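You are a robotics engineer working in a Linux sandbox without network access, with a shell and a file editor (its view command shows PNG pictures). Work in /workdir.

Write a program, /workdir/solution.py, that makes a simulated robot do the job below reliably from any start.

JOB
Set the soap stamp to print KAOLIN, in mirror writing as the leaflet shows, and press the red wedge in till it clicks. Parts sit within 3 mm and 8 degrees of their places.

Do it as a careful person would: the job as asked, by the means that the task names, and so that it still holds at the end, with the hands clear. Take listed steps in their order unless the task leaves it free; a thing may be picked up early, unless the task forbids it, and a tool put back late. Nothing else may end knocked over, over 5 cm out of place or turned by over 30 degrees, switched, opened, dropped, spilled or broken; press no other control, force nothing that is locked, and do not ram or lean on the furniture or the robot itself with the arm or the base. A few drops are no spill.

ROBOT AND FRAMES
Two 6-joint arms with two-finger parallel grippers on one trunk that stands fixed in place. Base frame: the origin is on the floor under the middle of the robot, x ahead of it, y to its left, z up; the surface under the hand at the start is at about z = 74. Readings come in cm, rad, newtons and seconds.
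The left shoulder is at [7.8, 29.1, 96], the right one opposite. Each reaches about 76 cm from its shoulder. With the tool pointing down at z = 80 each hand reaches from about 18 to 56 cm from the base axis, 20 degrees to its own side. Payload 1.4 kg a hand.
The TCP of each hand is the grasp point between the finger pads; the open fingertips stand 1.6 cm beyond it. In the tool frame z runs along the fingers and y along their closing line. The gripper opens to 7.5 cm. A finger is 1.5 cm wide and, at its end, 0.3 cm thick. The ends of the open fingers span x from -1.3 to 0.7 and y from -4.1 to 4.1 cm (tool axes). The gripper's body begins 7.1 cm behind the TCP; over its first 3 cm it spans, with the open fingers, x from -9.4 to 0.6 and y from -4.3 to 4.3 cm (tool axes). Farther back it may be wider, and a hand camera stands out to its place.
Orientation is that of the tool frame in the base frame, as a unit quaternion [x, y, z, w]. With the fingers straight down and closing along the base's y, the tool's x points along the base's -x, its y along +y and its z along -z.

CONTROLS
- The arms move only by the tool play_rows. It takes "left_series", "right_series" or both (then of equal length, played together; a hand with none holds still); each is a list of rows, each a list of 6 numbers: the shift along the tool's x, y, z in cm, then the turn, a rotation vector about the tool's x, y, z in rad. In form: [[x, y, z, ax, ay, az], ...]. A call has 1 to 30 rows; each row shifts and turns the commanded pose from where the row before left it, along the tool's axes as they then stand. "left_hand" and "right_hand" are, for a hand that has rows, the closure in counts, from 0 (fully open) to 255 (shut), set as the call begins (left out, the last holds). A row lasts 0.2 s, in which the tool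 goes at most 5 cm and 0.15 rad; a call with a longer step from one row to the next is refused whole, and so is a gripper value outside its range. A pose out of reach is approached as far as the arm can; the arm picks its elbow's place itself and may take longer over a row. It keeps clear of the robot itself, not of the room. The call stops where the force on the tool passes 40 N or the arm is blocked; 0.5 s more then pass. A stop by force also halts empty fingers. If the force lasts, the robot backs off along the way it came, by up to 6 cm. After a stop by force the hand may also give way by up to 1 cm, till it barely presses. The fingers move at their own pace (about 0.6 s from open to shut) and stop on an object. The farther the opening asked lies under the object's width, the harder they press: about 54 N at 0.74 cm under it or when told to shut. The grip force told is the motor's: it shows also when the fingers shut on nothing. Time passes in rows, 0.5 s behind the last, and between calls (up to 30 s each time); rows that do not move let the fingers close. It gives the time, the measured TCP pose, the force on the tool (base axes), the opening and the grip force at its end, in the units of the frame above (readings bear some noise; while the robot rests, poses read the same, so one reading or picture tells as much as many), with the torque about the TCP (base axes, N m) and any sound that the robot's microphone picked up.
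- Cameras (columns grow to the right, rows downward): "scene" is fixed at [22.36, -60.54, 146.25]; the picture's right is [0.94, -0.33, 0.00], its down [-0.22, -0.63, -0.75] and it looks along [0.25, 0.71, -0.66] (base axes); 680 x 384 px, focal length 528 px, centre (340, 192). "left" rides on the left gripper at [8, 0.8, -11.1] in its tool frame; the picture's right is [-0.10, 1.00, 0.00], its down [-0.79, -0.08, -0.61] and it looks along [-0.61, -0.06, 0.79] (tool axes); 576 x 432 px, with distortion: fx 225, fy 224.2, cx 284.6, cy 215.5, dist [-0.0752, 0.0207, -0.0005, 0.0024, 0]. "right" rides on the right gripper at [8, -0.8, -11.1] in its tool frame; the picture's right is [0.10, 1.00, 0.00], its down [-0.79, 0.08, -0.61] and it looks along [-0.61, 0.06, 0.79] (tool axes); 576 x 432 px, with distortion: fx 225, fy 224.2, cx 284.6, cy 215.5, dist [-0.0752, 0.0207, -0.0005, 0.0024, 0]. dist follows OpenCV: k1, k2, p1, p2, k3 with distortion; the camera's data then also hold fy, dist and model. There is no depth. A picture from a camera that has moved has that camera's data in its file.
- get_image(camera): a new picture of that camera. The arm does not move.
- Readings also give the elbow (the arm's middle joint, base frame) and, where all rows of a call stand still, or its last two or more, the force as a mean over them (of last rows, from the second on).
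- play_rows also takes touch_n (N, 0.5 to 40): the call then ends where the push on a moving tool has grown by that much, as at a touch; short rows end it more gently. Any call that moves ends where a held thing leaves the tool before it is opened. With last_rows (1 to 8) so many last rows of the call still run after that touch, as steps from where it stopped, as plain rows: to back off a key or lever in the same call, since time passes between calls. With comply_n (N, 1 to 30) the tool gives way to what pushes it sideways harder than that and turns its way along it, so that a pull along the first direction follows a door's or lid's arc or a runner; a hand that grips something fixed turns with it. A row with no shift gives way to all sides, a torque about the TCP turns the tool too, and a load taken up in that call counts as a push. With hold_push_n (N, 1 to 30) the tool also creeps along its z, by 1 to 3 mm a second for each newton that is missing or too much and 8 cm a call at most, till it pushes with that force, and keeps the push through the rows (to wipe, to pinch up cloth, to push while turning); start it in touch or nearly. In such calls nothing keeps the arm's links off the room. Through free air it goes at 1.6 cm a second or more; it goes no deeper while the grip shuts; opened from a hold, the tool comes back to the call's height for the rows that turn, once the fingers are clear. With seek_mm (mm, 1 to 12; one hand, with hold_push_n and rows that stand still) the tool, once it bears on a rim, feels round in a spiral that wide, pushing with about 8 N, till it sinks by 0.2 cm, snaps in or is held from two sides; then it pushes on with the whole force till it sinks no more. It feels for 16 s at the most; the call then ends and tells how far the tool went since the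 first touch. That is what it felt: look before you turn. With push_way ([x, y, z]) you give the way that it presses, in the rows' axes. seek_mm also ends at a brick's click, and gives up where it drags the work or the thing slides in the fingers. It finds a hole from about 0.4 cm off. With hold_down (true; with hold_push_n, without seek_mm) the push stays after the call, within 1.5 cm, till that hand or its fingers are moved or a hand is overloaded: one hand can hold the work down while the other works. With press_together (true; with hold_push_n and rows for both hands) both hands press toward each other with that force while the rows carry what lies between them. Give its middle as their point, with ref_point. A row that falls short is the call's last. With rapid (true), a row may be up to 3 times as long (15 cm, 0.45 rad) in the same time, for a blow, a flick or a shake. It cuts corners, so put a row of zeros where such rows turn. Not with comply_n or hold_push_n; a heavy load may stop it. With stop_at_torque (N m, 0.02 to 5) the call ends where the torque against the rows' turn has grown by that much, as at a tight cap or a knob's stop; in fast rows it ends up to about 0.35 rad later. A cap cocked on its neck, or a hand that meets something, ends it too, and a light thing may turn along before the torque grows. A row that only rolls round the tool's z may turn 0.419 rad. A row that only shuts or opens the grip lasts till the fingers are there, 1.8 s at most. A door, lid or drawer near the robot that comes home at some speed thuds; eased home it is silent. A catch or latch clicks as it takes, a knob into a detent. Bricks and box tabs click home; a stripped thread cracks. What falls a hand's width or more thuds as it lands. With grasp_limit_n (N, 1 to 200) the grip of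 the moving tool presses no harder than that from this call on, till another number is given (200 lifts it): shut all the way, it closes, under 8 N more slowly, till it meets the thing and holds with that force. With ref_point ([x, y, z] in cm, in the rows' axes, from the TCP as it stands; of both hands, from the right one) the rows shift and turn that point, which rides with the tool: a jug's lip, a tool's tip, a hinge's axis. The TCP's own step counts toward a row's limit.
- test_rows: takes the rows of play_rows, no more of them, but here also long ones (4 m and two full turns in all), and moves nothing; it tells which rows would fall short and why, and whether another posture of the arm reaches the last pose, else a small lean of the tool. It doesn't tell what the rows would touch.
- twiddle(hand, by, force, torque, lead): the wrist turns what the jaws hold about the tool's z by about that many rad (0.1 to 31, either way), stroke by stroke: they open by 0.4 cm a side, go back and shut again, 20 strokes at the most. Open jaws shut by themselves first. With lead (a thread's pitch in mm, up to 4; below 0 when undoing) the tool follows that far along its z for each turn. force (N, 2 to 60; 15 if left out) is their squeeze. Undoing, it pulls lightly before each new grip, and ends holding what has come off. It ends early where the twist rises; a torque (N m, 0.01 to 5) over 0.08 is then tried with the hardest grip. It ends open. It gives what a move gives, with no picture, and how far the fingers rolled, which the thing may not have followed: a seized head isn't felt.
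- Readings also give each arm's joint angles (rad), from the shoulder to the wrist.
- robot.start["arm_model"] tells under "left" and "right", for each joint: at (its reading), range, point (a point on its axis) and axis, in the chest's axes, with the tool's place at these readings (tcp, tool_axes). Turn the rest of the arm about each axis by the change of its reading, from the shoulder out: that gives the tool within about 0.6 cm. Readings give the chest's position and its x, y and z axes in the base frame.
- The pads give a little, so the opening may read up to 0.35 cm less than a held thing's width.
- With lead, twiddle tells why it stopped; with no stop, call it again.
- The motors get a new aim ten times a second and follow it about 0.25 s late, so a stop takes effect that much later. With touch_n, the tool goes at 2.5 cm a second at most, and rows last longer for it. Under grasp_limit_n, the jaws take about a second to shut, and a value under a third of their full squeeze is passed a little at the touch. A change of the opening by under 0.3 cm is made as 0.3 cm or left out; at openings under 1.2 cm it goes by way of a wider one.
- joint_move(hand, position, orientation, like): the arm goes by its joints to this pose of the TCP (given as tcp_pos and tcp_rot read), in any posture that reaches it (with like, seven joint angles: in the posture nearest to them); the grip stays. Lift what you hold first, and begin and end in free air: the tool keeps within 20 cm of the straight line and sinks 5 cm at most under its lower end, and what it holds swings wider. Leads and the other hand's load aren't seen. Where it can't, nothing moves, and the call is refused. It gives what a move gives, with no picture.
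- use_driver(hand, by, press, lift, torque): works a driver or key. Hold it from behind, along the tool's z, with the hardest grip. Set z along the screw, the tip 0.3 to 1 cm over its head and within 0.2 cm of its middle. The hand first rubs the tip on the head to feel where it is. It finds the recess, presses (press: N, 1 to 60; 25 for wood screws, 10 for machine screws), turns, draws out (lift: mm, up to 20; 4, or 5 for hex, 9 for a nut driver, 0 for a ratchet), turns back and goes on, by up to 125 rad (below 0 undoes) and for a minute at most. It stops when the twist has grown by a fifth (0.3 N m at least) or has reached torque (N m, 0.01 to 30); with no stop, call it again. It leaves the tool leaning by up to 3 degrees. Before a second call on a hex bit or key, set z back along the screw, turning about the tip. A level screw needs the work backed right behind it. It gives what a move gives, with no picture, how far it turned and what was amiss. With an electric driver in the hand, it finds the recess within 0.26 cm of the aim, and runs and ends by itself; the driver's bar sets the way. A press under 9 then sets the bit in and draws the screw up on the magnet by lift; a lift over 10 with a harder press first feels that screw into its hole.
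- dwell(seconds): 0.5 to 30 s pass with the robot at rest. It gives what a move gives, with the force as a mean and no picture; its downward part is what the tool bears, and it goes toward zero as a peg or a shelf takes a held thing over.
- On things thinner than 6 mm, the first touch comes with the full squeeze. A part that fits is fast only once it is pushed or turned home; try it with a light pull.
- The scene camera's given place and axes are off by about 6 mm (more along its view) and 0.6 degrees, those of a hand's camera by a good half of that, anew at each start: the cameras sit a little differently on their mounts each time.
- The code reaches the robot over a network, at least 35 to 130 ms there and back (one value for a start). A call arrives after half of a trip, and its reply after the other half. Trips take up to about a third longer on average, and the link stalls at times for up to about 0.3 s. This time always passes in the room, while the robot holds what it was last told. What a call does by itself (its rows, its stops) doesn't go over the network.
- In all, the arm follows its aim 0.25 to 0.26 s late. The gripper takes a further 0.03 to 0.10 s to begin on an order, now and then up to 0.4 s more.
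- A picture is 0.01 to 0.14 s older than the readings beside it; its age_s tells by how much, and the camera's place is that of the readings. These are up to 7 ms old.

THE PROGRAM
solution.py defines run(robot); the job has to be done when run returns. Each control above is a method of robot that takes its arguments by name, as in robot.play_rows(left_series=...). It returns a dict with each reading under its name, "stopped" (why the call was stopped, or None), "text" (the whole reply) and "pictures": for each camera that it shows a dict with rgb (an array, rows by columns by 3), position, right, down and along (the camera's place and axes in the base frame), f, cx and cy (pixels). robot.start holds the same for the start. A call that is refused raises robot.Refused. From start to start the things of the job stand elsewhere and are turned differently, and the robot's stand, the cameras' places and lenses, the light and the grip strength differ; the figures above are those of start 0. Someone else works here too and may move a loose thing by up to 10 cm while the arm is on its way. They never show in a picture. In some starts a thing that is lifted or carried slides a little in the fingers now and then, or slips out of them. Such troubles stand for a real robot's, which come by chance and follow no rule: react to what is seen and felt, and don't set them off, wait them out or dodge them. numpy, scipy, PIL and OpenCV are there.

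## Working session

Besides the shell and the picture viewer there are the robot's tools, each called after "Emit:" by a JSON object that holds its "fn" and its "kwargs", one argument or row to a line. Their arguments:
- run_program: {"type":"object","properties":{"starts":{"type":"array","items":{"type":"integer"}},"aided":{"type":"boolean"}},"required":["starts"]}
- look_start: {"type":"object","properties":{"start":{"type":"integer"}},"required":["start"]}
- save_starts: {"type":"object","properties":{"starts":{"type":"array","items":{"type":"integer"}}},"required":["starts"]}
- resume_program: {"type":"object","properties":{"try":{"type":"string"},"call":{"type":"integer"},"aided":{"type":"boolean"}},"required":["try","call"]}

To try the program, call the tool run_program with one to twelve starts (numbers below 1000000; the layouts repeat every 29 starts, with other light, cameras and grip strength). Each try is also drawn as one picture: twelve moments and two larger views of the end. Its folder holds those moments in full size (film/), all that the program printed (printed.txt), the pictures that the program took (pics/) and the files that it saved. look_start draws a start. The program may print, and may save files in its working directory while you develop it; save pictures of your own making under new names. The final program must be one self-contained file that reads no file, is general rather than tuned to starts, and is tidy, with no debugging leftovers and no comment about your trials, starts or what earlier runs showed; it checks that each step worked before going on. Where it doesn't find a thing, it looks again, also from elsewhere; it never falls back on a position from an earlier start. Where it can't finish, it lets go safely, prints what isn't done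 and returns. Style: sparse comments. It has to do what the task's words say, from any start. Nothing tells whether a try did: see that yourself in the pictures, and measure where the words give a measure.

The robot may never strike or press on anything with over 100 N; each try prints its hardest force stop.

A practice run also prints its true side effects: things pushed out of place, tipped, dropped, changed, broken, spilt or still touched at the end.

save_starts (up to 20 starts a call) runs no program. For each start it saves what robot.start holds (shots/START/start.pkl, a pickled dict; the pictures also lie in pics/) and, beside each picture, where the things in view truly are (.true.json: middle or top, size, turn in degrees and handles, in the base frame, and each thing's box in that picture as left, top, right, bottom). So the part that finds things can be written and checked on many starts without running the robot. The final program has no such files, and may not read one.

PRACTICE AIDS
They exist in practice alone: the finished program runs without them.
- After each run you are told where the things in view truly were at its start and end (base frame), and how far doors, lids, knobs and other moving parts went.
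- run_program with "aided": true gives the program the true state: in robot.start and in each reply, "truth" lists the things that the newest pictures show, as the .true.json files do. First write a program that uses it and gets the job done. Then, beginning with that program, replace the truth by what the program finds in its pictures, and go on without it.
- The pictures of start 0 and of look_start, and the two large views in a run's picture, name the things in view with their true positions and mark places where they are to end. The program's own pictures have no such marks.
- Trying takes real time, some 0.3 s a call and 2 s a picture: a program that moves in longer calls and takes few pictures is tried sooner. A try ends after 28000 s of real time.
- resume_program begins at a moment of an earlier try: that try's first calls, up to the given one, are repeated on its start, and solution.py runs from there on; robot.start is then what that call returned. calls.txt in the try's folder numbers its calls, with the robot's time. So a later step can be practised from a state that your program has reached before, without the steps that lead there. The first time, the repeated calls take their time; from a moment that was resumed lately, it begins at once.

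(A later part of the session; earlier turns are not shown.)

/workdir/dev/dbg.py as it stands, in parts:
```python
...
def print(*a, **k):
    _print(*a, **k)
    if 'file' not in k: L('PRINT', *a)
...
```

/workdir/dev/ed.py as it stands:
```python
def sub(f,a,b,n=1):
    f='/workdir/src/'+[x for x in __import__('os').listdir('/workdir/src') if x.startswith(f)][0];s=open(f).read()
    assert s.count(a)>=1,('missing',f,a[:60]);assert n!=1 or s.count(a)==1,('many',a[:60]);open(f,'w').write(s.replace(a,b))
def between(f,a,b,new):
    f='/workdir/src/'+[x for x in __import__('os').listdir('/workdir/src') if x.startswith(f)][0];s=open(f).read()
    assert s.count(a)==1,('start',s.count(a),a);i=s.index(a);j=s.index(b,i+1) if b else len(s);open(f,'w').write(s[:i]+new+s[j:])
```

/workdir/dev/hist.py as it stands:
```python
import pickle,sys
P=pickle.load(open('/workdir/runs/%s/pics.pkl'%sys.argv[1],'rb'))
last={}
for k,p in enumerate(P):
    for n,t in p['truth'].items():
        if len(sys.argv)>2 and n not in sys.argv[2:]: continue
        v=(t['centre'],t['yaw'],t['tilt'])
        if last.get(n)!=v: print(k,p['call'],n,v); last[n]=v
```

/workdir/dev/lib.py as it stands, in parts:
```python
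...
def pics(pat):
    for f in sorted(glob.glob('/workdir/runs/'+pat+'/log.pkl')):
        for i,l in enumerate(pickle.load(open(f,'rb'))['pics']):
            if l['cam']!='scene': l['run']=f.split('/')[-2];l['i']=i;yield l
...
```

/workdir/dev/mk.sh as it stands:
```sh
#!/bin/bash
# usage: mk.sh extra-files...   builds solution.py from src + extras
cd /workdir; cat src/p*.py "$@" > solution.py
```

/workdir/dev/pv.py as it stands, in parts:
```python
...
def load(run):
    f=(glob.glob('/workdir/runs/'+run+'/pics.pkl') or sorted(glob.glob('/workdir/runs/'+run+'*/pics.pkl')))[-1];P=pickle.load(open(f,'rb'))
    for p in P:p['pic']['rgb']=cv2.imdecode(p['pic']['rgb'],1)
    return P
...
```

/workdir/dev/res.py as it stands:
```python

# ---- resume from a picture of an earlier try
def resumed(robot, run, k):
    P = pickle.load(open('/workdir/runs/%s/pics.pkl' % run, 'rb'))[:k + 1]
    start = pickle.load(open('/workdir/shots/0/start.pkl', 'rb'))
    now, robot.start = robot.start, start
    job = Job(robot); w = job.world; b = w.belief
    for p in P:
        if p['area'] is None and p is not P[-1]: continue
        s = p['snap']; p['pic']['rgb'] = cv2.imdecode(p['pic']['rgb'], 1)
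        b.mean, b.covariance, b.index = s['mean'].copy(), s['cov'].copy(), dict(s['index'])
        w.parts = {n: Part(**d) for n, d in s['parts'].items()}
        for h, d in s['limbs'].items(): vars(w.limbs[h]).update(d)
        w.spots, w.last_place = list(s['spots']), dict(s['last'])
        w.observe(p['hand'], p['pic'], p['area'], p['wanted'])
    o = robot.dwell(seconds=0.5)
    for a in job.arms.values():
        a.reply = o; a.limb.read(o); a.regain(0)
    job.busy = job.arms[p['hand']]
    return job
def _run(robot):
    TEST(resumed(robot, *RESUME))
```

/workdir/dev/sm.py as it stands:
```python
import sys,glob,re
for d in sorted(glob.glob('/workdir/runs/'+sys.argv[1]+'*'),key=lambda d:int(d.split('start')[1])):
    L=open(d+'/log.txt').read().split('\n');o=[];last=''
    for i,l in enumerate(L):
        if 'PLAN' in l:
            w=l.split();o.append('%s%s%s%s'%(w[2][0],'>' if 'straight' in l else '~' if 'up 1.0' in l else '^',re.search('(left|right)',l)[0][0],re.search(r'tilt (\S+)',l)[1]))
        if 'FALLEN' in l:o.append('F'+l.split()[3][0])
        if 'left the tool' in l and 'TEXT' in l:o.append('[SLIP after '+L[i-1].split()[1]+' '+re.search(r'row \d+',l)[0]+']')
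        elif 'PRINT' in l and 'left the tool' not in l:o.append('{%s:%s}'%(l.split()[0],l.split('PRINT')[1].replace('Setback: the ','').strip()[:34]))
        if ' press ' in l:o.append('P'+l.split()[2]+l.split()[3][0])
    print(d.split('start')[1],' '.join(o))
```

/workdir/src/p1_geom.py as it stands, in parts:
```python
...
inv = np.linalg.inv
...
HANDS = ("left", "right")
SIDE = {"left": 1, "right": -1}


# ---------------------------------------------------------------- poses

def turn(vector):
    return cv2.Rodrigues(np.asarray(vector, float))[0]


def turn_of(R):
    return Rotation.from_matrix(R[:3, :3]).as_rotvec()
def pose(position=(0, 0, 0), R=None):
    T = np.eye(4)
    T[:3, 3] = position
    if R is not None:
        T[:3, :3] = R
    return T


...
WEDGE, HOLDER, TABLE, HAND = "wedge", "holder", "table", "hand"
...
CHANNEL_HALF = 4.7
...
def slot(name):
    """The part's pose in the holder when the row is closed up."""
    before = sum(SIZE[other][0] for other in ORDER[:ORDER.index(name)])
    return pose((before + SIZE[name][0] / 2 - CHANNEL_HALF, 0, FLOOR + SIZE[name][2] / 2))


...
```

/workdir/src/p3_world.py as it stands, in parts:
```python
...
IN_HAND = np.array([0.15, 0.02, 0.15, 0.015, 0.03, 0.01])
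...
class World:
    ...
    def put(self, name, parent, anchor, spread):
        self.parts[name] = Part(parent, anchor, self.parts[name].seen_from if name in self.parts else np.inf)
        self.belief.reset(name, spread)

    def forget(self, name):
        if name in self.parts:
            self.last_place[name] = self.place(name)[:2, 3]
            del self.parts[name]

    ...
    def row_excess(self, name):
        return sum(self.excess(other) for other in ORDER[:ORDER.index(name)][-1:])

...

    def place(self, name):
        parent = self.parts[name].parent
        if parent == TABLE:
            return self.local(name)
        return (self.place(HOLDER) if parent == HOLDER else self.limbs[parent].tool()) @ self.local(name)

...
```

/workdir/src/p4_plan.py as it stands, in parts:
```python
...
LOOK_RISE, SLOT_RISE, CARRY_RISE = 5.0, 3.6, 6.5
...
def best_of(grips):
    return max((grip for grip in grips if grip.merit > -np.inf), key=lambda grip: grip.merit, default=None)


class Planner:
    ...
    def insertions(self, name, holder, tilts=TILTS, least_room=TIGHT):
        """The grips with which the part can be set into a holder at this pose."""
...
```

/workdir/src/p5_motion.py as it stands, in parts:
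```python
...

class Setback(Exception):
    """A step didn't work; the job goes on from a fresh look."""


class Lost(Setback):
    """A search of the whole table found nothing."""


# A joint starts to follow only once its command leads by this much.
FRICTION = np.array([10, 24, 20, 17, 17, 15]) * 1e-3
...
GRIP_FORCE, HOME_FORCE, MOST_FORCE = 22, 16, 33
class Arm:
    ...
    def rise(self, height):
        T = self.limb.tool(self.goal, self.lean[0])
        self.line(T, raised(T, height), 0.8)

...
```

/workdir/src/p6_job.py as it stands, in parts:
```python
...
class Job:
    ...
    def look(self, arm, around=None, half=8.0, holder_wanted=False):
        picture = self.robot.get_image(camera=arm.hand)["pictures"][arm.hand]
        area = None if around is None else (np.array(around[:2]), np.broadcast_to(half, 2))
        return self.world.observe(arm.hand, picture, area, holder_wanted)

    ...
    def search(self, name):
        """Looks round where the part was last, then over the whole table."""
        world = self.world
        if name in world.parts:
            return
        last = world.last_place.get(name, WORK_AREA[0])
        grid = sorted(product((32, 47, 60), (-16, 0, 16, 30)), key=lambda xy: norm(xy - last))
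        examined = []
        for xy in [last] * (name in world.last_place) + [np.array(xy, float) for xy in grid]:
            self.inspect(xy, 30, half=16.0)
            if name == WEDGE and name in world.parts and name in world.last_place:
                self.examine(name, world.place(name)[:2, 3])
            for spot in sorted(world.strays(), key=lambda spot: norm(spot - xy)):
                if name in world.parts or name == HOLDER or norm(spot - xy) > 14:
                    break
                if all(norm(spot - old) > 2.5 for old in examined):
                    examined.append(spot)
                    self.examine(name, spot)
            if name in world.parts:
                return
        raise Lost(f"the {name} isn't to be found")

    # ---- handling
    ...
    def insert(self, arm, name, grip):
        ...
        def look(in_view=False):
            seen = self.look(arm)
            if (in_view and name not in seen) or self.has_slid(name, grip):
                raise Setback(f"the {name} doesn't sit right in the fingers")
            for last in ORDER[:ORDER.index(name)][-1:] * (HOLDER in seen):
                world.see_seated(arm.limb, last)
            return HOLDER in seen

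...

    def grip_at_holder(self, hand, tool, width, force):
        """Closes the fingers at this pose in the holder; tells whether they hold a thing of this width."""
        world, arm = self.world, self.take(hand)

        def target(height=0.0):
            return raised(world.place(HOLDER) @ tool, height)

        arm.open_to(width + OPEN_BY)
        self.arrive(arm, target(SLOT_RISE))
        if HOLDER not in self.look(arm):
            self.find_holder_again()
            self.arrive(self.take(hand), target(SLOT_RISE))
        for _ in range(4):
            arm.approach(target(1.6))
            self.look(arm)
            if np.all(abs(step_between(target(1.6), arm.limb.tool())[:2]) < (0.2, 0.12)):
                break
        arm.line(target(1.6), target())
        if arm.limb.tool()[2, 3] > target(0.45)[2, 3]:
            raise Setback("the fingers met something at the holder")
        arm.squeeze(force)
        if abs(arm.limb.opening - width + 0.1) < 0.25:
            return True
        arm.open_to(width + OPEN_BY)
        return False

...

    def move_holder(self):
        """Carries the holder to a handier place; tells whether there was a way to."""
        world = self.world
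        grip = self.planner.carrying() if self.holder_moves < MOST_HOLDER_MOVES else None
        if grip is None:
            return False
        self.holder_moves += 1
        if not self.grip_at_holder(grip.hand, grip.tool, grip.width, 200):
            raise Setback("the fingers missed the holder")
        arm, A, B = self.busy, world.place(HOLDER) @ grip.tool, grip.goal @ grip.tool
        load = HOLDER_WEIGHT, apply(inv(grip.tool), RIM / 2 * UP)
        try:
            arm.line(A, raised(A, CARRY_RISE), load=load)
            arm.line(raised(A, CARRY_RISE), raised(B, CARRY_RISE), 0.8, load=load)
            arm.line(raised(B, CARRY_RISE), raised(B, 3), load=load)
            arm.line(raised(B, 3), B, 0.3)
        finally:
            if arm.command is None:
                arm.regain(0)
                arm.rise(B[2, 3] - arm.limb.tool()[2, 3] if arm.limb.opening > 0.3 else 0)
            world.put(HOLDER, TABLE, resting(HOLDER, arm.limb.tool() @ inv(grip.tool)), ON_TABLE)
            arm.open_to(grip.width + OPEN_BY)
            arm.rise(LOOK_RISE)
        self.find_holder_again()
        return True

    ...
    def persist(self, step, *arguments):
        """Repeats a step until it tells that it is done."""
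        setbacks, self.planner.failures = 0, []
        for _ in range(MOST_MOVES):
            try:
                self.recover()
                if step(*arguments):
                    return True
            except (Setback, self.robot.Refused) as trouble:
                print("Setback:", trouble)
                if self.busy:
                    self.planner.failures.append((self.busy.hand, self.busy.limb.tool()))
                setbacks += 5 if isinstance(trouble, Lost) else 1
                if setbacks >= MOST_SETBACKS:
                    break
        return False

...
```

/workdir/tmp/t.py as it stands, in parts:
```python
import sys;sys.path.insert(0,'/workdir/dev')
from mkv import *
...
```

Emit:
{"fn": "run_program", "kwargs": {
  "starts": [107,108,109,110,111,112,113,114,115,116],
  "aided": true
}}

```text
start 107: the program ran to its end; ended at 609 s after 276 calls; force stops 0; side effects: none; picture: runs/048_start107/film.png
truly, at the start (base frame, cm): stamp holder middle [30.2, 18.4, 75.8], turned 112.0 degrees; letter n block middle [32.8, 5.8, 75.2], turned -85.0 degrees; letter i block middle [61.3, 9.7, 75.2], turned -33.0 degrees; letter l block middle [62.1, 28.1, 75.2], turned -16.0 degrees; letter o block middle [35.9, -0.2, 75.2], turned 170.0 degrees; letter a block middle [44.4, -4.4, 75.2], turned -136.0 degrees; letter k block middle [30.0, -11.8, 75.2], turned 85.0 degrees; lock wedge middle [54.5, 8.6, 75.0], turned -130.0 degrees; letter e block middle [49.8, -3.0, 75.2], turned -90.0 degrees; letter t block middle [43.3, 20.0, 75.2], turned -90.0 degrees; mould tube middle [53.3, -21.0, 80.0], turned -90.0 degrees; silicone end plug middle [47.8, -30.0, 75.0], turned -90.0 degrees; battery pack middle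 [47.3, 38.0, 76.2], turned -90.0 degrees; flower screen middle [56.8, -30.0, 75.1], turned -90.0 degrees; kaolin dose jar middle [56.3, 36.5, 76.7], turned -90.0 degrees; clamp knob middle [47.3, 45.5, 75.0], turned -90.0 degrees
truly, at the end (base frame, cm): stamp holder middle [30.3, 18.4, 75.8], turned 112.0 degrees; letter n block middle [31.8, 14.6, 77.9], turned -68.0 degrees; letter i block middle [31.3, 15.7, 77.9], turned -68.0 degrees; letter l block middle [30.9, 16.8, 77.9], turned 112.0 degrees; letter o block middle [30.4, 18.1, 77.9], turned 112.0 degrees; letter a block middle [29.8, 19.4, 77.9], turned 112.0 degrees; letter k block middle [29.3, 20.7, 77.9], turned 112.0 degrees; lock wedge middle [28.7, 22.1, 77.8], turned -68.0 degrees; battery pack middle [47.3, 38.0, 76.2], turned -90.0 degrees; silicone end plug middle [47.8, -30.0, 75.0], turned -90.0 degrees; column mould base middle [54.8, -45.0, 82.5], turned -90.0 degrees; letter t block middle [43.3, 20.0, 75.2], turned -90.0 degrees; kaolin dose jar middle [56.3, 36.5, 76.7], turned -90.0 degrees; mould tube middle [53.3, -21.0, 80.0], turned -90.0 degrees; flower screen middle [56.8, -30.0, 75.1], turned -90.0 degrees; pull rod middle [66.3, -31.0, 83.0], turned -90.0 degrees
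Setback: the L has slid in the fingers
Done: the stamp reads KAOLIN in mirror writing, and the wedge has clicked.
calls 276 pics 68 time 608.8 cpu 30

start 108: the program ran to its end; ended at 571 s after 271 calls; force stops 0; side effects: none; picture: runs/048_start108/film.png
truly, at the start (base frame, cm): stamp holder middle [45.8, 11.9, 75.8], turned 106.0 degrees; letter n block middle [35.1, 36.5, 75.2], turned 151.0 degrees; letter i block middle [59.4, 10.4, 75.2], turned -1.0 degrees; letter l block middle [27.6, 28.8, 75.2], turned 115.0 degrees; letter o block middle [31.6, 0.3, 75.2], turned -152.0 degrees; letter a block middle [56.2, 0.5, 75.2], turned -88.0 degrees; letter k block middle [45.4, 2.2, 75.2], turned 136.0 degrees; lock wedge middle [37.0, 21.3, 75.0], turned 150.0 degrees; letter t block middle [43.3, 25.0, 75.2], turned -90.0 degrees; letter e block middle [49.8, 2.0, 75.2], turned -90.0 degrees; mould tube middle [53.3, -16.0, 80.0], turned -90.0 degrees; battery pack middle [47.3, 43.0, 76.2], turned -90.0 degrees; silicone end plug middle [47.8, -25.0, 75.0], turned -90.0 degrees; kaolin dose jar middle [56.3, 41.5, 76.7], turned -90.0 degrees; clamp knob middle [47.3, 50.5, 75.0], turned -90.0 degrees; stand post middle [47.3, 57.5, 82.8], turned -90.0 degrees
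truly, at the end (base frame, cm): stamp holder middle [45.8, 11.9, 75.8], turned 106.0 degrees; letter n block middle [47.0, 8.0, 77.9], turned 107.0 degrees; letter i block middle [46.6, 9.1, 77.9], turned -73.0 degrees; letter l block middle [46.3, 10.3, 77.9], turned 107.0 degrees; letter o block middle [45.9, 11.6, 77.9], turned 107.0 degrees; letter a block middle [45.5, 13.0, 77.9], turned 107.0 degrees; letter k block middle [45.0, 14.4, 77.9], turned 107.0 degrees; lock wedge middle [44.6, 15.8, 77.8], turned 106.0 degrees; battery pack middle [47.3, 43.0, 76.2], turned -90.0 degrees; stand post middle [47.3, 57.5, 82.8], turned -90.0 degrees; clamp knob middle [47.3, 50.5, 75.0], turned -90.0 degrees; letter t block middle [43.3, 25.0, 75.2], turned -90.0 degrees; silicone end plug middle [47.8, -25.0, 75.0], turned -90.0 degrees; kaolin dose jar middle [56.3, 41.5, 76.7], turned -90.0 degrees; column mould base middle [54.8, -40.0, 82.5], turned -90.0 degrees; holder arm middle [55.3, 53.3, 74.7], turned -180.0 degrees
Setback: the N has moved
Done: the stamp reads KAOLIN in mirror writing, and the wedge has clicked.
calls 271 pics 73 time 571.3 cpu 34

start 109: the program ran to its end; ended at 680 s after 299 calls; force stops 0; side effects: none; picture: runs/048_start109/film.png
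truly, at the start (base frame, cm): stamp holder middle [30.0, 18.9, 75.8], turned 82.0 degrees; letter n block middle [47.0, -4.2, 75.2], turned 126.0 degrees; letter i block middle [59.1, 10.7, 75.2], turned 113.0 degrees; letter l block middle [62.4, 6.3, 75.2], turned -136.0 degrees; letter o block middle [44.4, -11.7, 75.2], turned 75.0 degrees; letter a block middle [45.2, 5.6, 75.2], turned 104.0 degrees; letter k block middle [52.7, -15.1, 75.2], turned 76.0 degrees; lock wedge middle [61.1, 13.9, 75.0], turned -84.0 degrees; letter t block middle [43.3, 15.0, 75.2], turned -90.0 degrees; battery pack middle [47.3, 33.0, 76.2], turned -90.0 degrees; letter e block middle [49.8, -8.0, 75.2], turned -90.0 degrees; mould tube middle [53.3, -26.0, 80.0], turned -90.0 degrees; kaolin dose jar middle [56.3, 31.5, 76.7], turned -90.0 degrees; clamp knob middle [47.3, 40.5, 75.0], turned -90.0 degrees; stand post middle [47.3, 47.5, 82.8], turned -90.0 degrees; silicone end plug middle [47.8, -35.0, 75.0], turned -90.0 degrees
truly, at the end (base frame, cm): stamp holder middle [30.0, 18.9, 75.8], turned 82.0 degrees; letter n block middle [29.5, 14.9, 77.9], turned 82.0 degrees; letter i block middle [29.6, 16.1, 77.9], turned 82.0 degrees; letter l block middle [29.8, 17.2, 77.9], turned 82.0 degrees; letter o block middle [30.0, 18.6, 77.9], turned 82.0 degrees; letter a block middle [30.2, 20.0, 77.9], turned 82.0 degrees; letter k block middle [30.3, 21.4, 77.9], turned 83.0 degrees; lock wedge middle [30.6, 22.9, 77.8], turned 82.0 degrees; stand post middle [47.3, 47.5, 82.8], turned -90.0 degrees; clamp knob middle [47.3, 40.5, 75.0], turned -90.0 degrees; battery pack middle [47.3, 33.0, 76.2], turned -90.0 degrees; silicone end plug middle [47.8, -35.0, 75.0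], turned -90.0 degrees; mould tube middle [53.3, -26.0, 80.0], turned -90.0 degrees; holder arm middle [55.3, 43.3, 74.7], turned -180.0 degrees; kaolin dose jar middle [56.3, 31.5, 76.7], turned -90.0 degrees; column mould base middle [54.8, -50.0, 82.5], turned -90.0 degrees
Setback: the left arm stopped: stopped in row 9 (left hand): the held thing left the tool; the commanded pose is now the measured one
Done: the stamp reads KAOLIN in mirror writing, and the wedge has clicked.
calls 299 pics 69 time 680.1 cpu 35

start 110: the program ran to its end; ended at 504 s after 243 calls; force stops 0; side effects: none; picture: runs/048_start110/film.png
truly, at the start (base frame, cm): stamp holder middle [44.6, -0.6, 75.8], turned 78.0 degrees; letter n block middle [47.4, -17.3, 75.2], turned -12.0 degrees; letter i block middle [59.5, -19.4, 75.2], turned 174.0 degrees; letter l block middle [39.7, 16.9, 75.2], turned 82.0 degrees; letter o block middle [53.7, 12.0, 75.2], turned -141.0 degrees; letter a block middle [63.0, -7.6, 75.2], turned 73.0 degrees; letter k block middle [53.5, 2.5, 75.2], turned 44.0 degrees; lock wedge middle [33.6, 2.4, 75.0], turned -165.0 degrees; letter t block middle [43.3, 10.0, 75.2], turned -90.0 degrees; letter e block middle [49.8, -13.0, 75.2], turned -90.0 degrees; battery pack middle [47.3, 28.0, 76.2], turned -90.0 degrees; mould tube middle [53.3, -31.0, 80.0], turned -90.0 degrees; kaolin dose jar middle [56.3, 26.5, 76.7], turned -90.0 degrees; clamp knob middle [47.3, 35.5, 75.0], turned -90.0 degrees; stand post middle [47.3, 42.5, 82.8], turned -90.0 degrees; silicone end plug middle [47.8, -40.0, 75.0], turned -90.0 degrees
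truly, at the end (base frame, cm): stamp holder middle [44.6, -0.6, 75.8], turned 78.0 degrees; letter n block middle [43.7, -4.6, 77.9], turned 79.0 degrees; letter i block middle [44.0, -3.4, 77.9], turned -101.0 degrees; letter l block middle [44.2, -2.2, 77.9], turned 79.0 degrees; letter o block middle [44.5, -0.9, 77.9], turned 79.0 degrees; letter a block middle [44.8, 0.5, 77.9], turned 79.0 degrees; letter k block middle [45.1, 1.9, 77.9], turned 78.0 degrees; lock wedge middle [45.4, 3.4, 77.8], turned -102.0 degrees; clamp knob middle [47.3, 35.5, 75.0], turned -90.0 degrees; silicone end plug middle [47.8, -40.0, 75.0], turned -90.0 degrees; battery pack middle [47.3, 28.0, 76.2], turned -90.0 degrees; mould tube middle [53.3, -31.0, 80.0], turned -90.0 degrees; holder arm middle [55.3, 38.3, 74.7], turned 180.0 degrees; flower screen middle [56.8, -40.0, 75.1], turned -90.0 degrees; column mould base middle [54.8, -55.0, 82.5], turned -90.0 degrees; kaolin dose jar middle [56.3, 26.5, 76.7], turned -90.0 degrees
Setback: the right arm stopped: stopped in row 11 (right hand): the held thing left the tool; the commanded pose is now the measured one
Setback: the left arm stopped: stopped in row 30 (left hand): the held thing left the tool; the commanded pose is now the measured one
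Setback: the right hand didn't open freely
Done: the stamp reads KAOLIN in mirror writing, and the wedge has clicked.
calls 243 pics 59 time 504.4 cpu 29

start 111: the program ran to its end; ended at 715 s after 323 calls; force stops 0; side effects: none; picture: runs/048_start111/film.png
truly, at the start (base frame, cm): stamp holder middle [53.7, 15.8, 75.8], turned -92.0 degrees; letter n block middle [45.2, 6.9, 75.2], turned 92.0 degrees; letter i block middle [50.1, -6.4, 75.2], turned -69.0 degrees; letter l block middle [66.6, 17.7, 75.2], turned 92.0 degrees; letter o block middle [48.5, 0.9, 75.2], turned -108.0 degrees; letter a block middle [39.3, 33.5, 75.2], turned 0.0 degrees; letter k block middle [64.2, 22.9, 75.2], turned -26.0 degrees; lock wedge middle [58.5, 28.3, 75.0], turned -43.0 degrees; letter t block middle [48.3, 20.0, 75.2], turned -90.0 degrees; letter e block middle [54.8, -3.0, 75.2], turned -90.0 degrees; mould tube middle [58.3, -21.0, 80.0], turned -90.0 degrees; battery pack middle [52.3, 38.0, 76.2], turned -90.0 degrees; silicone end plug middle [52.8, -30.0, 75.0], turned -90.0 degrees; kaolin dose jar middle [61.3, 36.5, 76.7], turned -90.0 degrees; clamp knob middle [52.3, 45.5, 75.0], turned -90.0 degrees
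truly, at the end (base frame, cm): stamp holder middle [53.7, 15.8, 75.8], turned -92.0 degrees; letter n block middle [53.9, 19.9, 77.9], turned -92.0 degrees; letter i block middle [53.8, 18.7, 77.9], turned 88.0 degrees; letter l block middle [53.8, 17.5, 77.9], turned -92.0 degrees; letter o block middle [53.8, 16.1, 77.9], turned -92.0 degrees; letter a block middle [53.7, 14.7, 77.9], turned -92.0 degrees; letter k block middle [53.6, 13.3, 77.9], turned -92.0 degrees; lock wedge middle [53.6, 11.8, 77.8], turned 88.0 degrees; stand post middle [52.3, 52.5, 82.8], turned -90.0 degrees; battery pack middle [52.3, 38.0, 76.2], turned -90.0 degrees; clamp knob middle [52.3, 45.5, 75.0], turned -90.0 degrees; silicone end plug middle [52.8, -30.0, 75.0], turned -90.0 degrees; letter t block middle [48.3, 20.0, 75.2], turned -90.0 degrees; column mould base middle [59.8, -45.0, 82.5], turned -90.0 degrees; kaolin dose jar middle [61.3, 36.5, 76.7], turned -90.0 degrees; holder arm middle [60.3, 48.3, 74.7], turned -180.0 degrees
Setback: the N has moved
Setback: the right arm stopped: stopped in row 7 (right hand): the held thing left the tool; the commanded pose is now the measured one
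Setback: the left arm stopped: stopped in row 8 (left hand): the held thing left the tool; the commanded pose is now the measured one
Done: the stamp reads KAOLIN in mirror writing, and the wedge has clicked.
calls 323 pics 75 time 714.6 cpu 33

start 112: the program ran to its end; ended at 514 s after 234 calls; force stops 0; side effects: none; picture: runs/048_start112/film.png
truly, at the start (base frame, cm): stamp holder middle [24.8, 10.1, 75.8], turned 88.0 degrees; letter n block middle [35.4, 16.7, 75.2], turned 46.0 degrees; letter i block middle [45.4, -14.1, 75.2], turned 25.0 degrees; letter l block middle [48.6, -0.6, 75.2], turned 155.0 degrees; letter o block middle [59.0, 10.5, 75.2], turned -51.0 degrees; letter a block middle [39.6, 23.6, 75.2], turned 2.0 degrees; letter k block middle [50.0, -13.2, 75.2], turned -54.0 degrees; lock wedge middle [40.9, -17.5, 75.0], turned -137.0 degrees; letter t block middle [43.3, 15.0, 75.2], turned -90.0 degrees; battery pack middle [47.3, 33.0, 76.2], turned -90.0 degrees; kaolin dose jar middle [56.3, 31.5, 76.7], turned -90.0 degrees; clamp knob middle [47.3, 40.5, 75.0], turned -90.0 degrees; stand post middle [47.3, 47.5, 82.8], turned -90.0 degrees; silicone end plug middle [47.8, -35.0, 75.0], turned -90.0 degrees; letter e block middle [49.8, -8.0, 75.2], turned -90.0 degrees; oats dose jar middle [64.8, 31.5, 76.7], turned -90.0 degrees
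truly, at the end (base frame, cm): stamp holder middle [24.8, 10.1, 75.8], turned 88.0 degrees; letter n block middle [24.7, 6.0, 77.9], turned -92.0 degrees; letter i block middle [24.8, 7.2, 77.9], turned 88.0 degrees; letter l block middle [24.8, 8.4, 77.9], turned 88.0 degrees; letter o block middle [24.8, 9.8, 77.9], turned -91.0 degrees; letter a block middle [24.9, 11.2, 77.9], turned 89.0 degrees; letter k block middle [24.9, 12.7, 77.9], turned 89.0 degrees; lock wedge middle [25.0, 14.1, 77.8], turned -91.0 degrees; stand post middle [47.3, 47.5, 82.8], turned -90.0 degrees; clamp knob middle [47.3, 40.5, 75.0], turned -90.0 degrees; silicone end plug middle [47.8, -35.0, 75.0], turned -90.0 degrees; mould tube middle [53.3, -26.0, 80.0], turned -90.0 degrees; column mould base middle [54.8, -50.0, 82.5], turned -90.0 degrees; kaolin dose jar middle [56.3, 31.5, 76.7], turned -90.0 degrees; flower screen middle [56.8, -35.0, 75.1], turned -90.0 degrees; letter t block middle [43.3, 15.0, 75.2], turned -90.0 degrees
Done: the stamp reads KAOLIN in mirror writing, and the wedge has clicked.
calls 234 pics 62 time 514.0 cpu 26

start 113: the program ran to its end; ended at 555 s after 254 calls; force stops 0; side effects: none; picture: runs/048_start113/film.png
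truly, at the start (base frame, cm): stamp holder middle [55.4, 17.4, 75.8], turned 157.0 degrees; letter n block middle [47.8, 3.0, 75.2], turned -160.0 degrees; letter i block middle [55.1, -12.3, 75.2], turned -96.0 degrees; letter l block middle [45.0, 14.4, 75.2], turned -120.0 degrees; letter o block middle [41.3, 9.6, 75.2], turned 25.0 degrees; letter a block middle [34.9, -0.3, 75.2], turned -98.0 degrees; letter k block middle [51.7, -8.6, 75.2], turned -180.0 degrees; lock wedge middle [45.3, -6.2, 75.0], turned -35.0 degrees; letter t block middle [43.3, 20.0, 75.2], turned -90.0 degrees; mould tube middle [53.3, -21.0, 80.0], turned -90.0 degrees; letter e block middle [49.8, -3.0, 75.2], turned -90.0 degrees; battery pack middle [47.3, 38.0, 76.2], turned -90.0 degrees; silicone end plug middle [47.8, -30.0, 75.0], turned -90.0 degrees; kaolin dose jar middle [56.3, 36.5, 76.7], turned -90.0 degrees; clamp knob middle [47.3, 45.5, 75.0], turned -90.0 degrees; flower screen middle [56.8, -30.0, 75.1], turned -90.0 degrees
truly, at the end (base frame, cm): stamp holder middle [55.4, 17.4, 75.8], turned 157.0 degrees; letter n block middle [59.2, 15.8, 77.9], turned 157.0 degrees; letter i block middle [58.1, 16.2, 77.9], turned -23.0 degrees; letter l block middle [56.9, 16.7, 77.9], turned 157.0 degrees; letter o block middle [55.7, 17.3, 77.9], turned -23.0 degrees; letter a block middle [54.4, 17.8, 77.9], turned 157.0 degrees; letter k block middle [53.0, 18.4, 77.9], turned 157.0 degrees; lock wedge middle [51.7, 19.0, 77.8], turned -23.0 degrees; stand post middle [47.3, 52.5, 82.8], turned -90.0 degrees; battery pack middle [47.3, 38.0, 76.2], turned -90.0 degrees; clamp knob middle [47.3, 45.5, 75.0], turned -90.0 degrees; silicone end plug middle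 [47.8, -30.0, 75.0], turned -90.0 degrees; letter t block middle [43.3, 20.0, 75.2], turned -90.0 degrees; column mould base middle [54.8, -45.0, 82.5], turned -90.0 degrees; kaolin dose jar middle [56.3, 36.5, 76.7], turned -90.0 degrees; holder arm middle [55.3, 48.3, 74.7], turned 180.0 degrees
Done: the stamp reads KAOLIN in mirror writing, and the wedge has clicked.
calls 254 pics 59 time 554.5 cpu 34

start 114: the program ran to its end; ended at 873 s after 375 calls; force stops 0; side effects: none; picture: runs/048_start114/film.png
truly, at the start (base frame, cm): stamp holder middle [54.1, 16.2, 75.8], turned 152.0 degrees; letter n block middle [38.8, 14.2, 75.2], turned 97.0 degrees; letter i block middle [45.2, 5.4, 75.2], turned 125.0 degrees; letter l block middle [60.4, 32.5, 75.2], turned 53.0 degrees; letter o block middle [52.7, 8.1, 75.2], turned -124.0 degrees; letter a block middle [41.7, 21.2, 75.2], turned 171.0 degrees; letter k block middle [70.2, 9.9, 75.2], turned -63.0 degrees; lock wedge middle [55.3, -7.3, 75.0], turned 48.0 degrees; letter t block middle [48.3, 25.0, 75.2], turned -90.0 degrees; mould tube middle [58.3, -16.0, 80.0], turned -90.0 degrees; letter e block middle [54.8, 2.0, 75.2], turned -90.0 degrees; silicone end plug middle [52.8, -25.0, 75.0], turned -90.0 degrees; battery pack middle [52.3, 43.0, 76.2], turned -90.0 degrees; kaolin dose jar middle [61.3, 41.5, 76.7], turned -90.0 degrees; clamp knob middle [52.3, 50.5, 75.0], turned -90.0 degrees; flower screen middle [61.8, -25.0, 75.1], turned -90.0 degrees
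truly, at the end (base frame, cm): stamp holder middle [54.1, 16.2, 75.8], turned 152.0 degrees; letter n block middle [57.7, 14.3, 77.9], turned 152.0 degrees; letter i block middle [56.6, 14.9, 77.9], turned 152.0 degrees; letter l block middle [55.6, 15.4, 77.9], turned 152.0 degrees; letter o block middle [54.3, 16.1, 77.9], turned 152.0 degrees; letter a block middle [53.1, 16.7, 77.9], turned 152.0 degrees; letter k block middle [51.8, 17.4, 77.9], turned 152.0 degrees; lock wedge middle [50.5, 18.1, 77.8], turned 153.0 degrees; battery pack middle [52.3, 43.0, 76.2], turned -90.0 degrees; letter t block middle [48.3, 25.0, 75.2], turned -90.0 degrees; silicone end plug middle [52.8, -25.0, 75.0], turned -90.0 degrees; kaolin dose jar middle [61.3, 41.5, 76.7], turned -90.0 degrees; column mould base middle [59.8, -40.0, 82.5], turned -90.0 degrees; mould tube middle [58.3, -16.0, 80.0], turned -90.0 degrees; flower screen middle [61.8, -25.0, 75.1], turned -90.0 degrees
Setback: the K has slid in the fingers
Setback: the left arm stopped: stopped in row 8 (left hand): the held thing left the tool; the commanded pose is now the measured one
Setback: the K isn't where it was
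Setback: the right arm stopped: stopped in row 8 (right hand): the held thing left the tool; the commanded pose is now the measured one
Setback: the K has moved
Done: the stamp reads KAOLIN in mirror writing, and the wedge has clicked.
calls 375 pics 88 time 872.5 cpu 46

start 115: the program ran to its end; ended at 602 s after 277 calls; force stops 0; side effects: none; picture: runs/048_start115/film.png
truly, at the start (base frame, cm): stamp holder middle [34.8, 8.3, 75.8], turned 128.0 degrees; letter n block middle [44.9, 4.7, 75.2], turned 153.0 degrees; letter i block middle [52.5, 4.8, 75.2], turned 92.0 degrees; letter l block middle [48.9, 16.3, 75.2], turned -45.0 degrees; letter o block middle [32.1, 18.1, 75.2], turned -179.0 degrees; letter a block middle [29.7, 27.6, 75.2], turned -34.0 degrees; letter k block middle [55.6, 14.7, 75.2], turned 69.0 degrees; lock wedge middle [29.1, -12.1, 75.0], turned 0.0 degrees; letter t block middle [43.3, 20.0, 75.2], turned -90.0 degrees; battery pack middle [47.3, 38.0, 76.2], turned -90.0 degrees; letter e block middle [49.8, -3.0, 75.2], turned -90.0 degrees; clamp knob middle [47.3, 45.5, 75.0], turned -90.0 degrees; kaolin dose jar middle [56.3, 36.5, 76.7], turned -90.0 degrees; stand post middle [47.3, 52.5, 82.8], turned -90.0 degrees; mould tube middle [53.3, -21.0, 80.0], turned -90.0 degrees; holder arm middle [55.3, 48.3, 74.7], turned 180.0 degrees
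truly, at the end (base frame, cm): stamp holder middle [34.8, 8.3, 75.8], turned 128.0 degrees; letter n block middle [37.3, 5.1, 77.9], turned 128.0 degrees; letter i block middle [36.6, 6.1, 77.9], turned 128.0 degrees; letter l block middle [35.9, 7.0, 77.9], turned 128.0 degrees; letter o block middle [35.0, 8.1, 77.9], turned 128.0 degrees; letter a block middle [34.1, 9.2, 77.9], turned 128.0 degrees; letter k block middle [33.3, 10.3, 77.9], turned 127.0 degrees; lock wedge middle [32.3, 11.5, 77.8], turned 128.0 degrees; stand post middle [47.3, 52.5, 82.8], turned -90.0 degrees; battery pack middle [47.3, 38.0, 76.2], turned -90.0 degrees; clamp knob middle [47.3, 45.5, 75.0], turned -90.0 degrees; silicone end plug middle [47.8, -30.0, 75.0], turned -90.0 degrees; column mould base middle [54.8, -45.0, 82.5], turned -90.0 degrees; letter t block middle [43.3, 20.0, 75.2], turned -90.0 degrees; mould tube middle [53.3, -21.0, 80.0], turned -90.0 degrees; kaolin dose jar middle [56.3, 36.5, 76.7], turned -90.0 degrees
Done: the stamp reads KAOLIN in mirror writing, and the wedge has clicked.
calls 277 pics 70 time 602.4 cpu 34

start 116: the program ran to its end; ended at 523 s after 250 calls; force stops 0; side effects: none; picture: runs/048_start116/film.png
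truly, at the start (base frame, cm): stamp holder middle [28.2, 5.8, 75.8], turned -178.0 degrees; letter n block middle [47.7, 13.8, 75.2], turned -176.0 degrees; letter i block middle [42.6, -1.1, 75.2], turned 41.0 degrees; letter l block middle [48.8, -2.5, 75.2], turned -149.0 degrees; letter o block middle [61.5, 3.4, 75.2], turned -46.0 degrees; letter a block middle [48.0, 24.5, 75.2], turned 64.0 degrees; letter k block middle [38.5, -9.1, 75.2], turned -153.0 degrees; lock wedge middle [49.0, -11.5, 75.0], turned -163.0 degrees; letter e block middle [49.8, -8.0, 75.2], turned -90.0 degrees; letter t block middle [43.3, 15.0, 75.2], turned -90.0 degrees; mould tube middle [53.3, -26.0, 80.0], turned -90.0 degrees; silicone end plug middle [47.8, -35.0, 75.0], turned -90.0 degrees; battery pack middle [47.3, 33.0, 76.2], turned -90.0 degrees; kaolin dose jar middle [56.3, 31.5, 76.7], turned -90.0 degrees; flower screen middle [56.8, -35.0, 75.1], turned -90.0 degrees; clamp knob middle [47.3, 40.5, 75.0], turned -90.0 degrees
truly, at the end (base frame, cm): stamp holder middle [28.2, 5.8, 75.8], turned -178.0 degrees; letter n block middle [32.3, 6.0, 77.9], turned -178.0 degrees; letter i block middle [31.1, 5.9, 77.9], turned 2.0 degrees; letter l block middle [29.9, 5.9, 77.9], turned -178.0 degrees; letter o block middle [28.5, 5.8, 77.9], turned 2.0 degrees; letter a block middle [27.1, 5.8, 77.9], turned -177.0 degrees; letter k block middle [25.6, 5.7, 77.9], turned -177.0 degrees; lock wedge middle [24.1, 5.6, 77.8], turned 3.0 degrees; stand post middle [47.3, 47.5, 82.8], turned -90.0 degrees; clamp knob middle [47.3, 40.5, 75.0], turned -90.0 degrees; battery pack middle [47.3, 33.0, 76.2], turned -90.0 degrees; silicone end plug middle [47.8, -35.0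, 75.0], turned -90.0 degrees; mould tube middle [53.3, -26.0, 80.0], turned -90.0 degrees; column mould base middle [54.8, -50.0, 82.5], turned -90.0 degrees; holder arm middle [55.3, 43.3, 74.7], turned -180.0 degrees; kaolin dose jar middle [56.3, 31.5, 76.7], turned -90.0 degrees
Done: the stamp reads KAOLIN in mirror writing, and the wedge has clicked.
calls 250 pics 59 time 523.4 cpu 28
```

```bash
cd /workdir && python3 dev/sm.py 048 | grep "^11[014]" | cut -c1-380; grep -B7 -A5 "open freely" runs/048_start110/log.txt | cut -c1-210; python3 dev/hist.py 048_start110 wedge holder | tail -6
```

```text
110 N>r10 I>r20 L>l20 O>l20 A~r38 [SLIP after pic row 11] A>r20 K~l30 [SLIP after line row 30] K>r20 w>r20 {494:right hand didn't open freely} {499:Done: the stamp reads KAOLIN in mi} {504:calls 243 pics 59 time 504.4 cpu 2}
111 N>l10 {59:N has moved} N>l10 I~r20 [SLIP after line row 7] FT I^l44 I>l-0 L~l44 L>l-0 O>l20 A>l20 [SLIP after squeeze row 8] A>l20 K~l38 K>l-12 w~l30 w>l-12 P17T {710:Done: the stamp reads KAOLIN in mi} {715:calls 323 pics 75 time 714.6 cpu 3}
114 N>l20 I>l20 L~l30 L>l20 O>l20 A>l20 K~l50 {368:K has slid in the fingers} K>l10 [SLIP after squeeze row 8] FT K^l10 {473:K isn't where it was} FT K^r20 K^r44 [SLIP after squeeze row 8] FT K^r44 K>l20 {710:K has moved} K>l20 w~l44 w>l10 P17T {868:Done: the stamp reads KAOLIN in mi} {872:calls 375 pics 88 time 872.5 cpu 4}
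  479   pic 56 r h h:0.00 
  483   approach [-0.1   0.04 -0.04] bias [ -6  14 -19  13   1   6]
  483   pic 57 r h h:0.01 
  485   line [ 0.   0.  -1.6] err [-0.08  0.06  0.06] F [-0.1, -0.5, 0.0]
  486   squeeze 1.89 54.1
  490   TEXT 234 play_rows ['heard: snap']
  494   TEXT 236 play_rows ["right hand out of reach, approached as far as the arm can: row 1 (row 1: the arm can't take that pose from this posture; short by 0.0 cm and 0.052 rad)"]
  494 PRINT Setback: the right hand didn't open freely
  499   pic 58 r h h:0.00 
  499   seated N True [-0.    0.01] TRUE [-0.1   0.05  0.  ] yaw 1 tilt 0
  499   seated I True [0.1  0.01] TRUE [-0.06  0.    0.  ] yaw 1 tilt 0
  499   seated L True [-0.01  0.01] TRUE [-0.05  0.06  0.  ] yaw 1 tilt 0
  499   seated O True [-0.02  0.01] TRUE [-0.11  0.04  0.  ] yaw 1 tilt 0
0 0 holder ([44.6, -0.6, 75.8], 78.0, 0)
0 0 wedge ([33.6, 2.4, 75.0], -165.0, 0)
54 217 wedge ([45.7, 3.2, 81.7], -103.0, 0)
55 219 wedge ([45.5, 3.3, 79.3], -103.0, 1)
56 226 wedge ([45.5, 3.3, 77.9], -102.0, 0)
58 242 wedge ([45.4, 3.4, 77.8], -102.0, 0)
```

```bash
cd /workdir && cat > tmp/e.py <<'EOF'
import sys;sys.path.insert(0,'/workdir/dev')
from ed import *
sub('p5','''class Setback(Exception):
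    """A step didn't work; the job goes on from a fresh look."""


class Lost(Setback):
    """A search of the whole table found nothing."""


''','')
sub('p1','''SIDE = {"left": 1, "right": -1}
''','''SIDE = {"left": 1, "right": -1}


class Setback(Exception):
    """A step didn't work; the job goes on from a fresh look."""


class Lost(Setback):
    """A search of the whole table found nothing."""
''')
sub('p3','''    def place(self, name):
''','''    def place(self, name):
        if name not in self.parts:
            raise Setback(f"the {name} is out of sight")
''')
sub('p3','''            self.last_place[name] = self.place(name)[:2, 3]
''','''            self.last_place[name] = self.place(name)[:2, 3]
''')
sub('p6','''        raise Lost(f"the {name} isn't to be found")
''','''        if name != HOLDER and self.rake(name):
            raise Setback(f"the {name} lay in the channel")
        raise Lost(f"the {name} isn't to be found")
''')
sub('p6','''    def grip_at_holder(self, hand, tool, width, force):
        """Closes the fingers at this pose in the holder; tells whether they hold a thing of this width."""
''','''    def grip_at_holder(self, hand, tool, width, force, under=0.35):
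        """Closes the fingers at this pose in the holder; tells whether they hold a thing of about this width."""
''')
sub('p6','''        if abs(arm.limb.opening - width + 0.1) < 0.25:''','''        if width - under < arm.limb.opening < width + 0.15:''')
sub('p6','''    def move_holder(self):''','''    def rake(self, name):
        """Feels along the free end of the channel for a stray block, and lifts it out."""
        world = self.world
        grip = best_of(self.planner.insertions(name, world.place(HOLDER)))
        places = np.arange(0.5, CHANNEL_HALF - slot(name)[0, 3], 1.7) + world.row_excess(name)
        for along in places if grip else ():
            if self.grip_at_holder(grip.hand, pose((along, 0, -0.08)) @ slot(name) @ grip.tool, 3.0, GRIP_FORCE, 2.3):
                world.put(name, grip.hand, inv(grip.tool), IN_HAND)
                self.busy.rise(LOOK_RISE)
                return True
        return False

    def move_holder(self):''')
sub('p6','''            except (Setback, self.robot.Refused) as trouble:''','''            except (Setback, self.robot.Refused, ArithmeticError, ValueError, cv2.error) as trouble:''')
EOF
python3 tmp/e.py; cat > tmp/x.py <<'EOF'
RESUME=('046_start99',39)
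def TEST(job):
    print(job.persist(job.set_part,'N'))
    job.persist(job.withdraw)
EOF
dev/mk.sh dev/dbg.py dev/res.py tmp/x.py; python3 -c "
import pickle;print(pickle.load(open('runs/046_start99/pics.pkl','rb'))[39]['call'])"
```

```text
163
```

```bash
cd /workdir && ls && cat tmp/x.py && wc -l src/*.py && ls tries 2>/dev/null | tail -5
```

```text
__pycache__
dev
pics
runs
shots
solution.py
src
start0
tmp
RESUME=('046_start99',39)
def TEST(job):
    print(job.persist(job.set_part,'N'))
    job.persist(job.withdraw)
   237 src/p1_geom.py
   515 src/p2_vision.py
   564 src/p3_world.py
   367 src/p4_plan.py
   136 src/p5_motion.py
   441 src/p6_job.py
  2260 total
```

Emit:
{"fn": "resume_program", "kwargs": {
  "try": "046_start99",
  "call": 163,
  "aided": true
}}

```text
start 99: the program ran to its end; ended at 810 s after 149 calls; force stops 0; side effects: none; picture: runs/049_start99/film.png
truly, at the start (base frame, cm): stamp holder middle [62.8, 2.1, 75.8], turned -98.0 degrees; letter n block middle [52.2, 13.3, 75.2], turned -121.0 degrees; letter i block middle [48.2, 16.7, 75.2], turned 84.0 degrees; letter l block middle [55.9, 33.1, 75.2], turned 89.0 degrees; letter o block middle [36.5, 15.8, 75.2], turned -133.0 degrees; letter a block middle [57.6, 13.5, 75.2], turned -119.0 degrees; letter k block middle [46.2, 26.5, 75.2], turned 36.0 degrees; lock wedge middle [39.1, 28.0, 75.0], turned -78.0 degrees; letter t block middle [48.3, 30.0, 75.2], turned -90.0 degrees; battery pack middle [52.3, 48.0, 76.2], turned -90.0 degrees; mould tube middle [58.3, -11.0, 80.0], turned -90.0 degrees; silicone end plug middle [52.8, -20.0, 75.0], turned -90.0 degrees; letter e block middle [54.8, 7.0, 75.2], turned -90.0 degrees; kaolin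 dose jar middle [61.3, 46.5, 76.7], turned -90.0 degrees; clamp knob middle [52.3, 55.5, 75.0], turned -90.0 degrees; stand post middle [52.3, 62.5, 82.8], turned -90.0 degrees
truly, at the end (base frame, cm): stamp holder middle [41.0, 3.8, 75.8], turned -99.0 degrees; letter n block middle [41.6, 7.8, 77.9], turned -100.0 degrees; letter i block middle [48.2, 16.7, 75.2], turned 84.0 degrees; letter l block middle [55.9, 33.1, 75.2], turned 89.0 degrees; letter o block middle [36.5, 15.8, 75.2], turned -133.0 degrees; letter a block middle [57.6, 13.5, 75.2], turned -119.0 degrees; letter k block middle [46.2, 26.5, 75.2], turned 36.0 degrees; lock wedge middle [39.1, 28.0, 75.0], turned -78.0 degrees; letter t block middle [48.3, 30.0, 75.2], turned -90.0 degrees; battery pack middle [52.3, 48.0, 76.2], turned -90.0 degrees; stand post middle [52.3, 62.5, 82.8], turned -90.0 degrees; clamp knob middle [52.3, 55.5, 75.0], turned -90.0 degrees; column mould base middle [59.8, -35.0, 82.5], turned -90.0 degrees; kaolin dose jar middle [61.3, 46.5, 76.7], turned -90.0 degrees; silicone end plug middle [52.8, -20.0, 75.0], turned -90.0 degrees; holder arm middle [60.3, 58.3, 74.7], turned -180.0 degrees
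Setback: the N isn't in the channel
Setback: the N lay in the channel
Setback: the N isn't where it was
True
calls 149 pics 65 time 810.4 cpu 43
```

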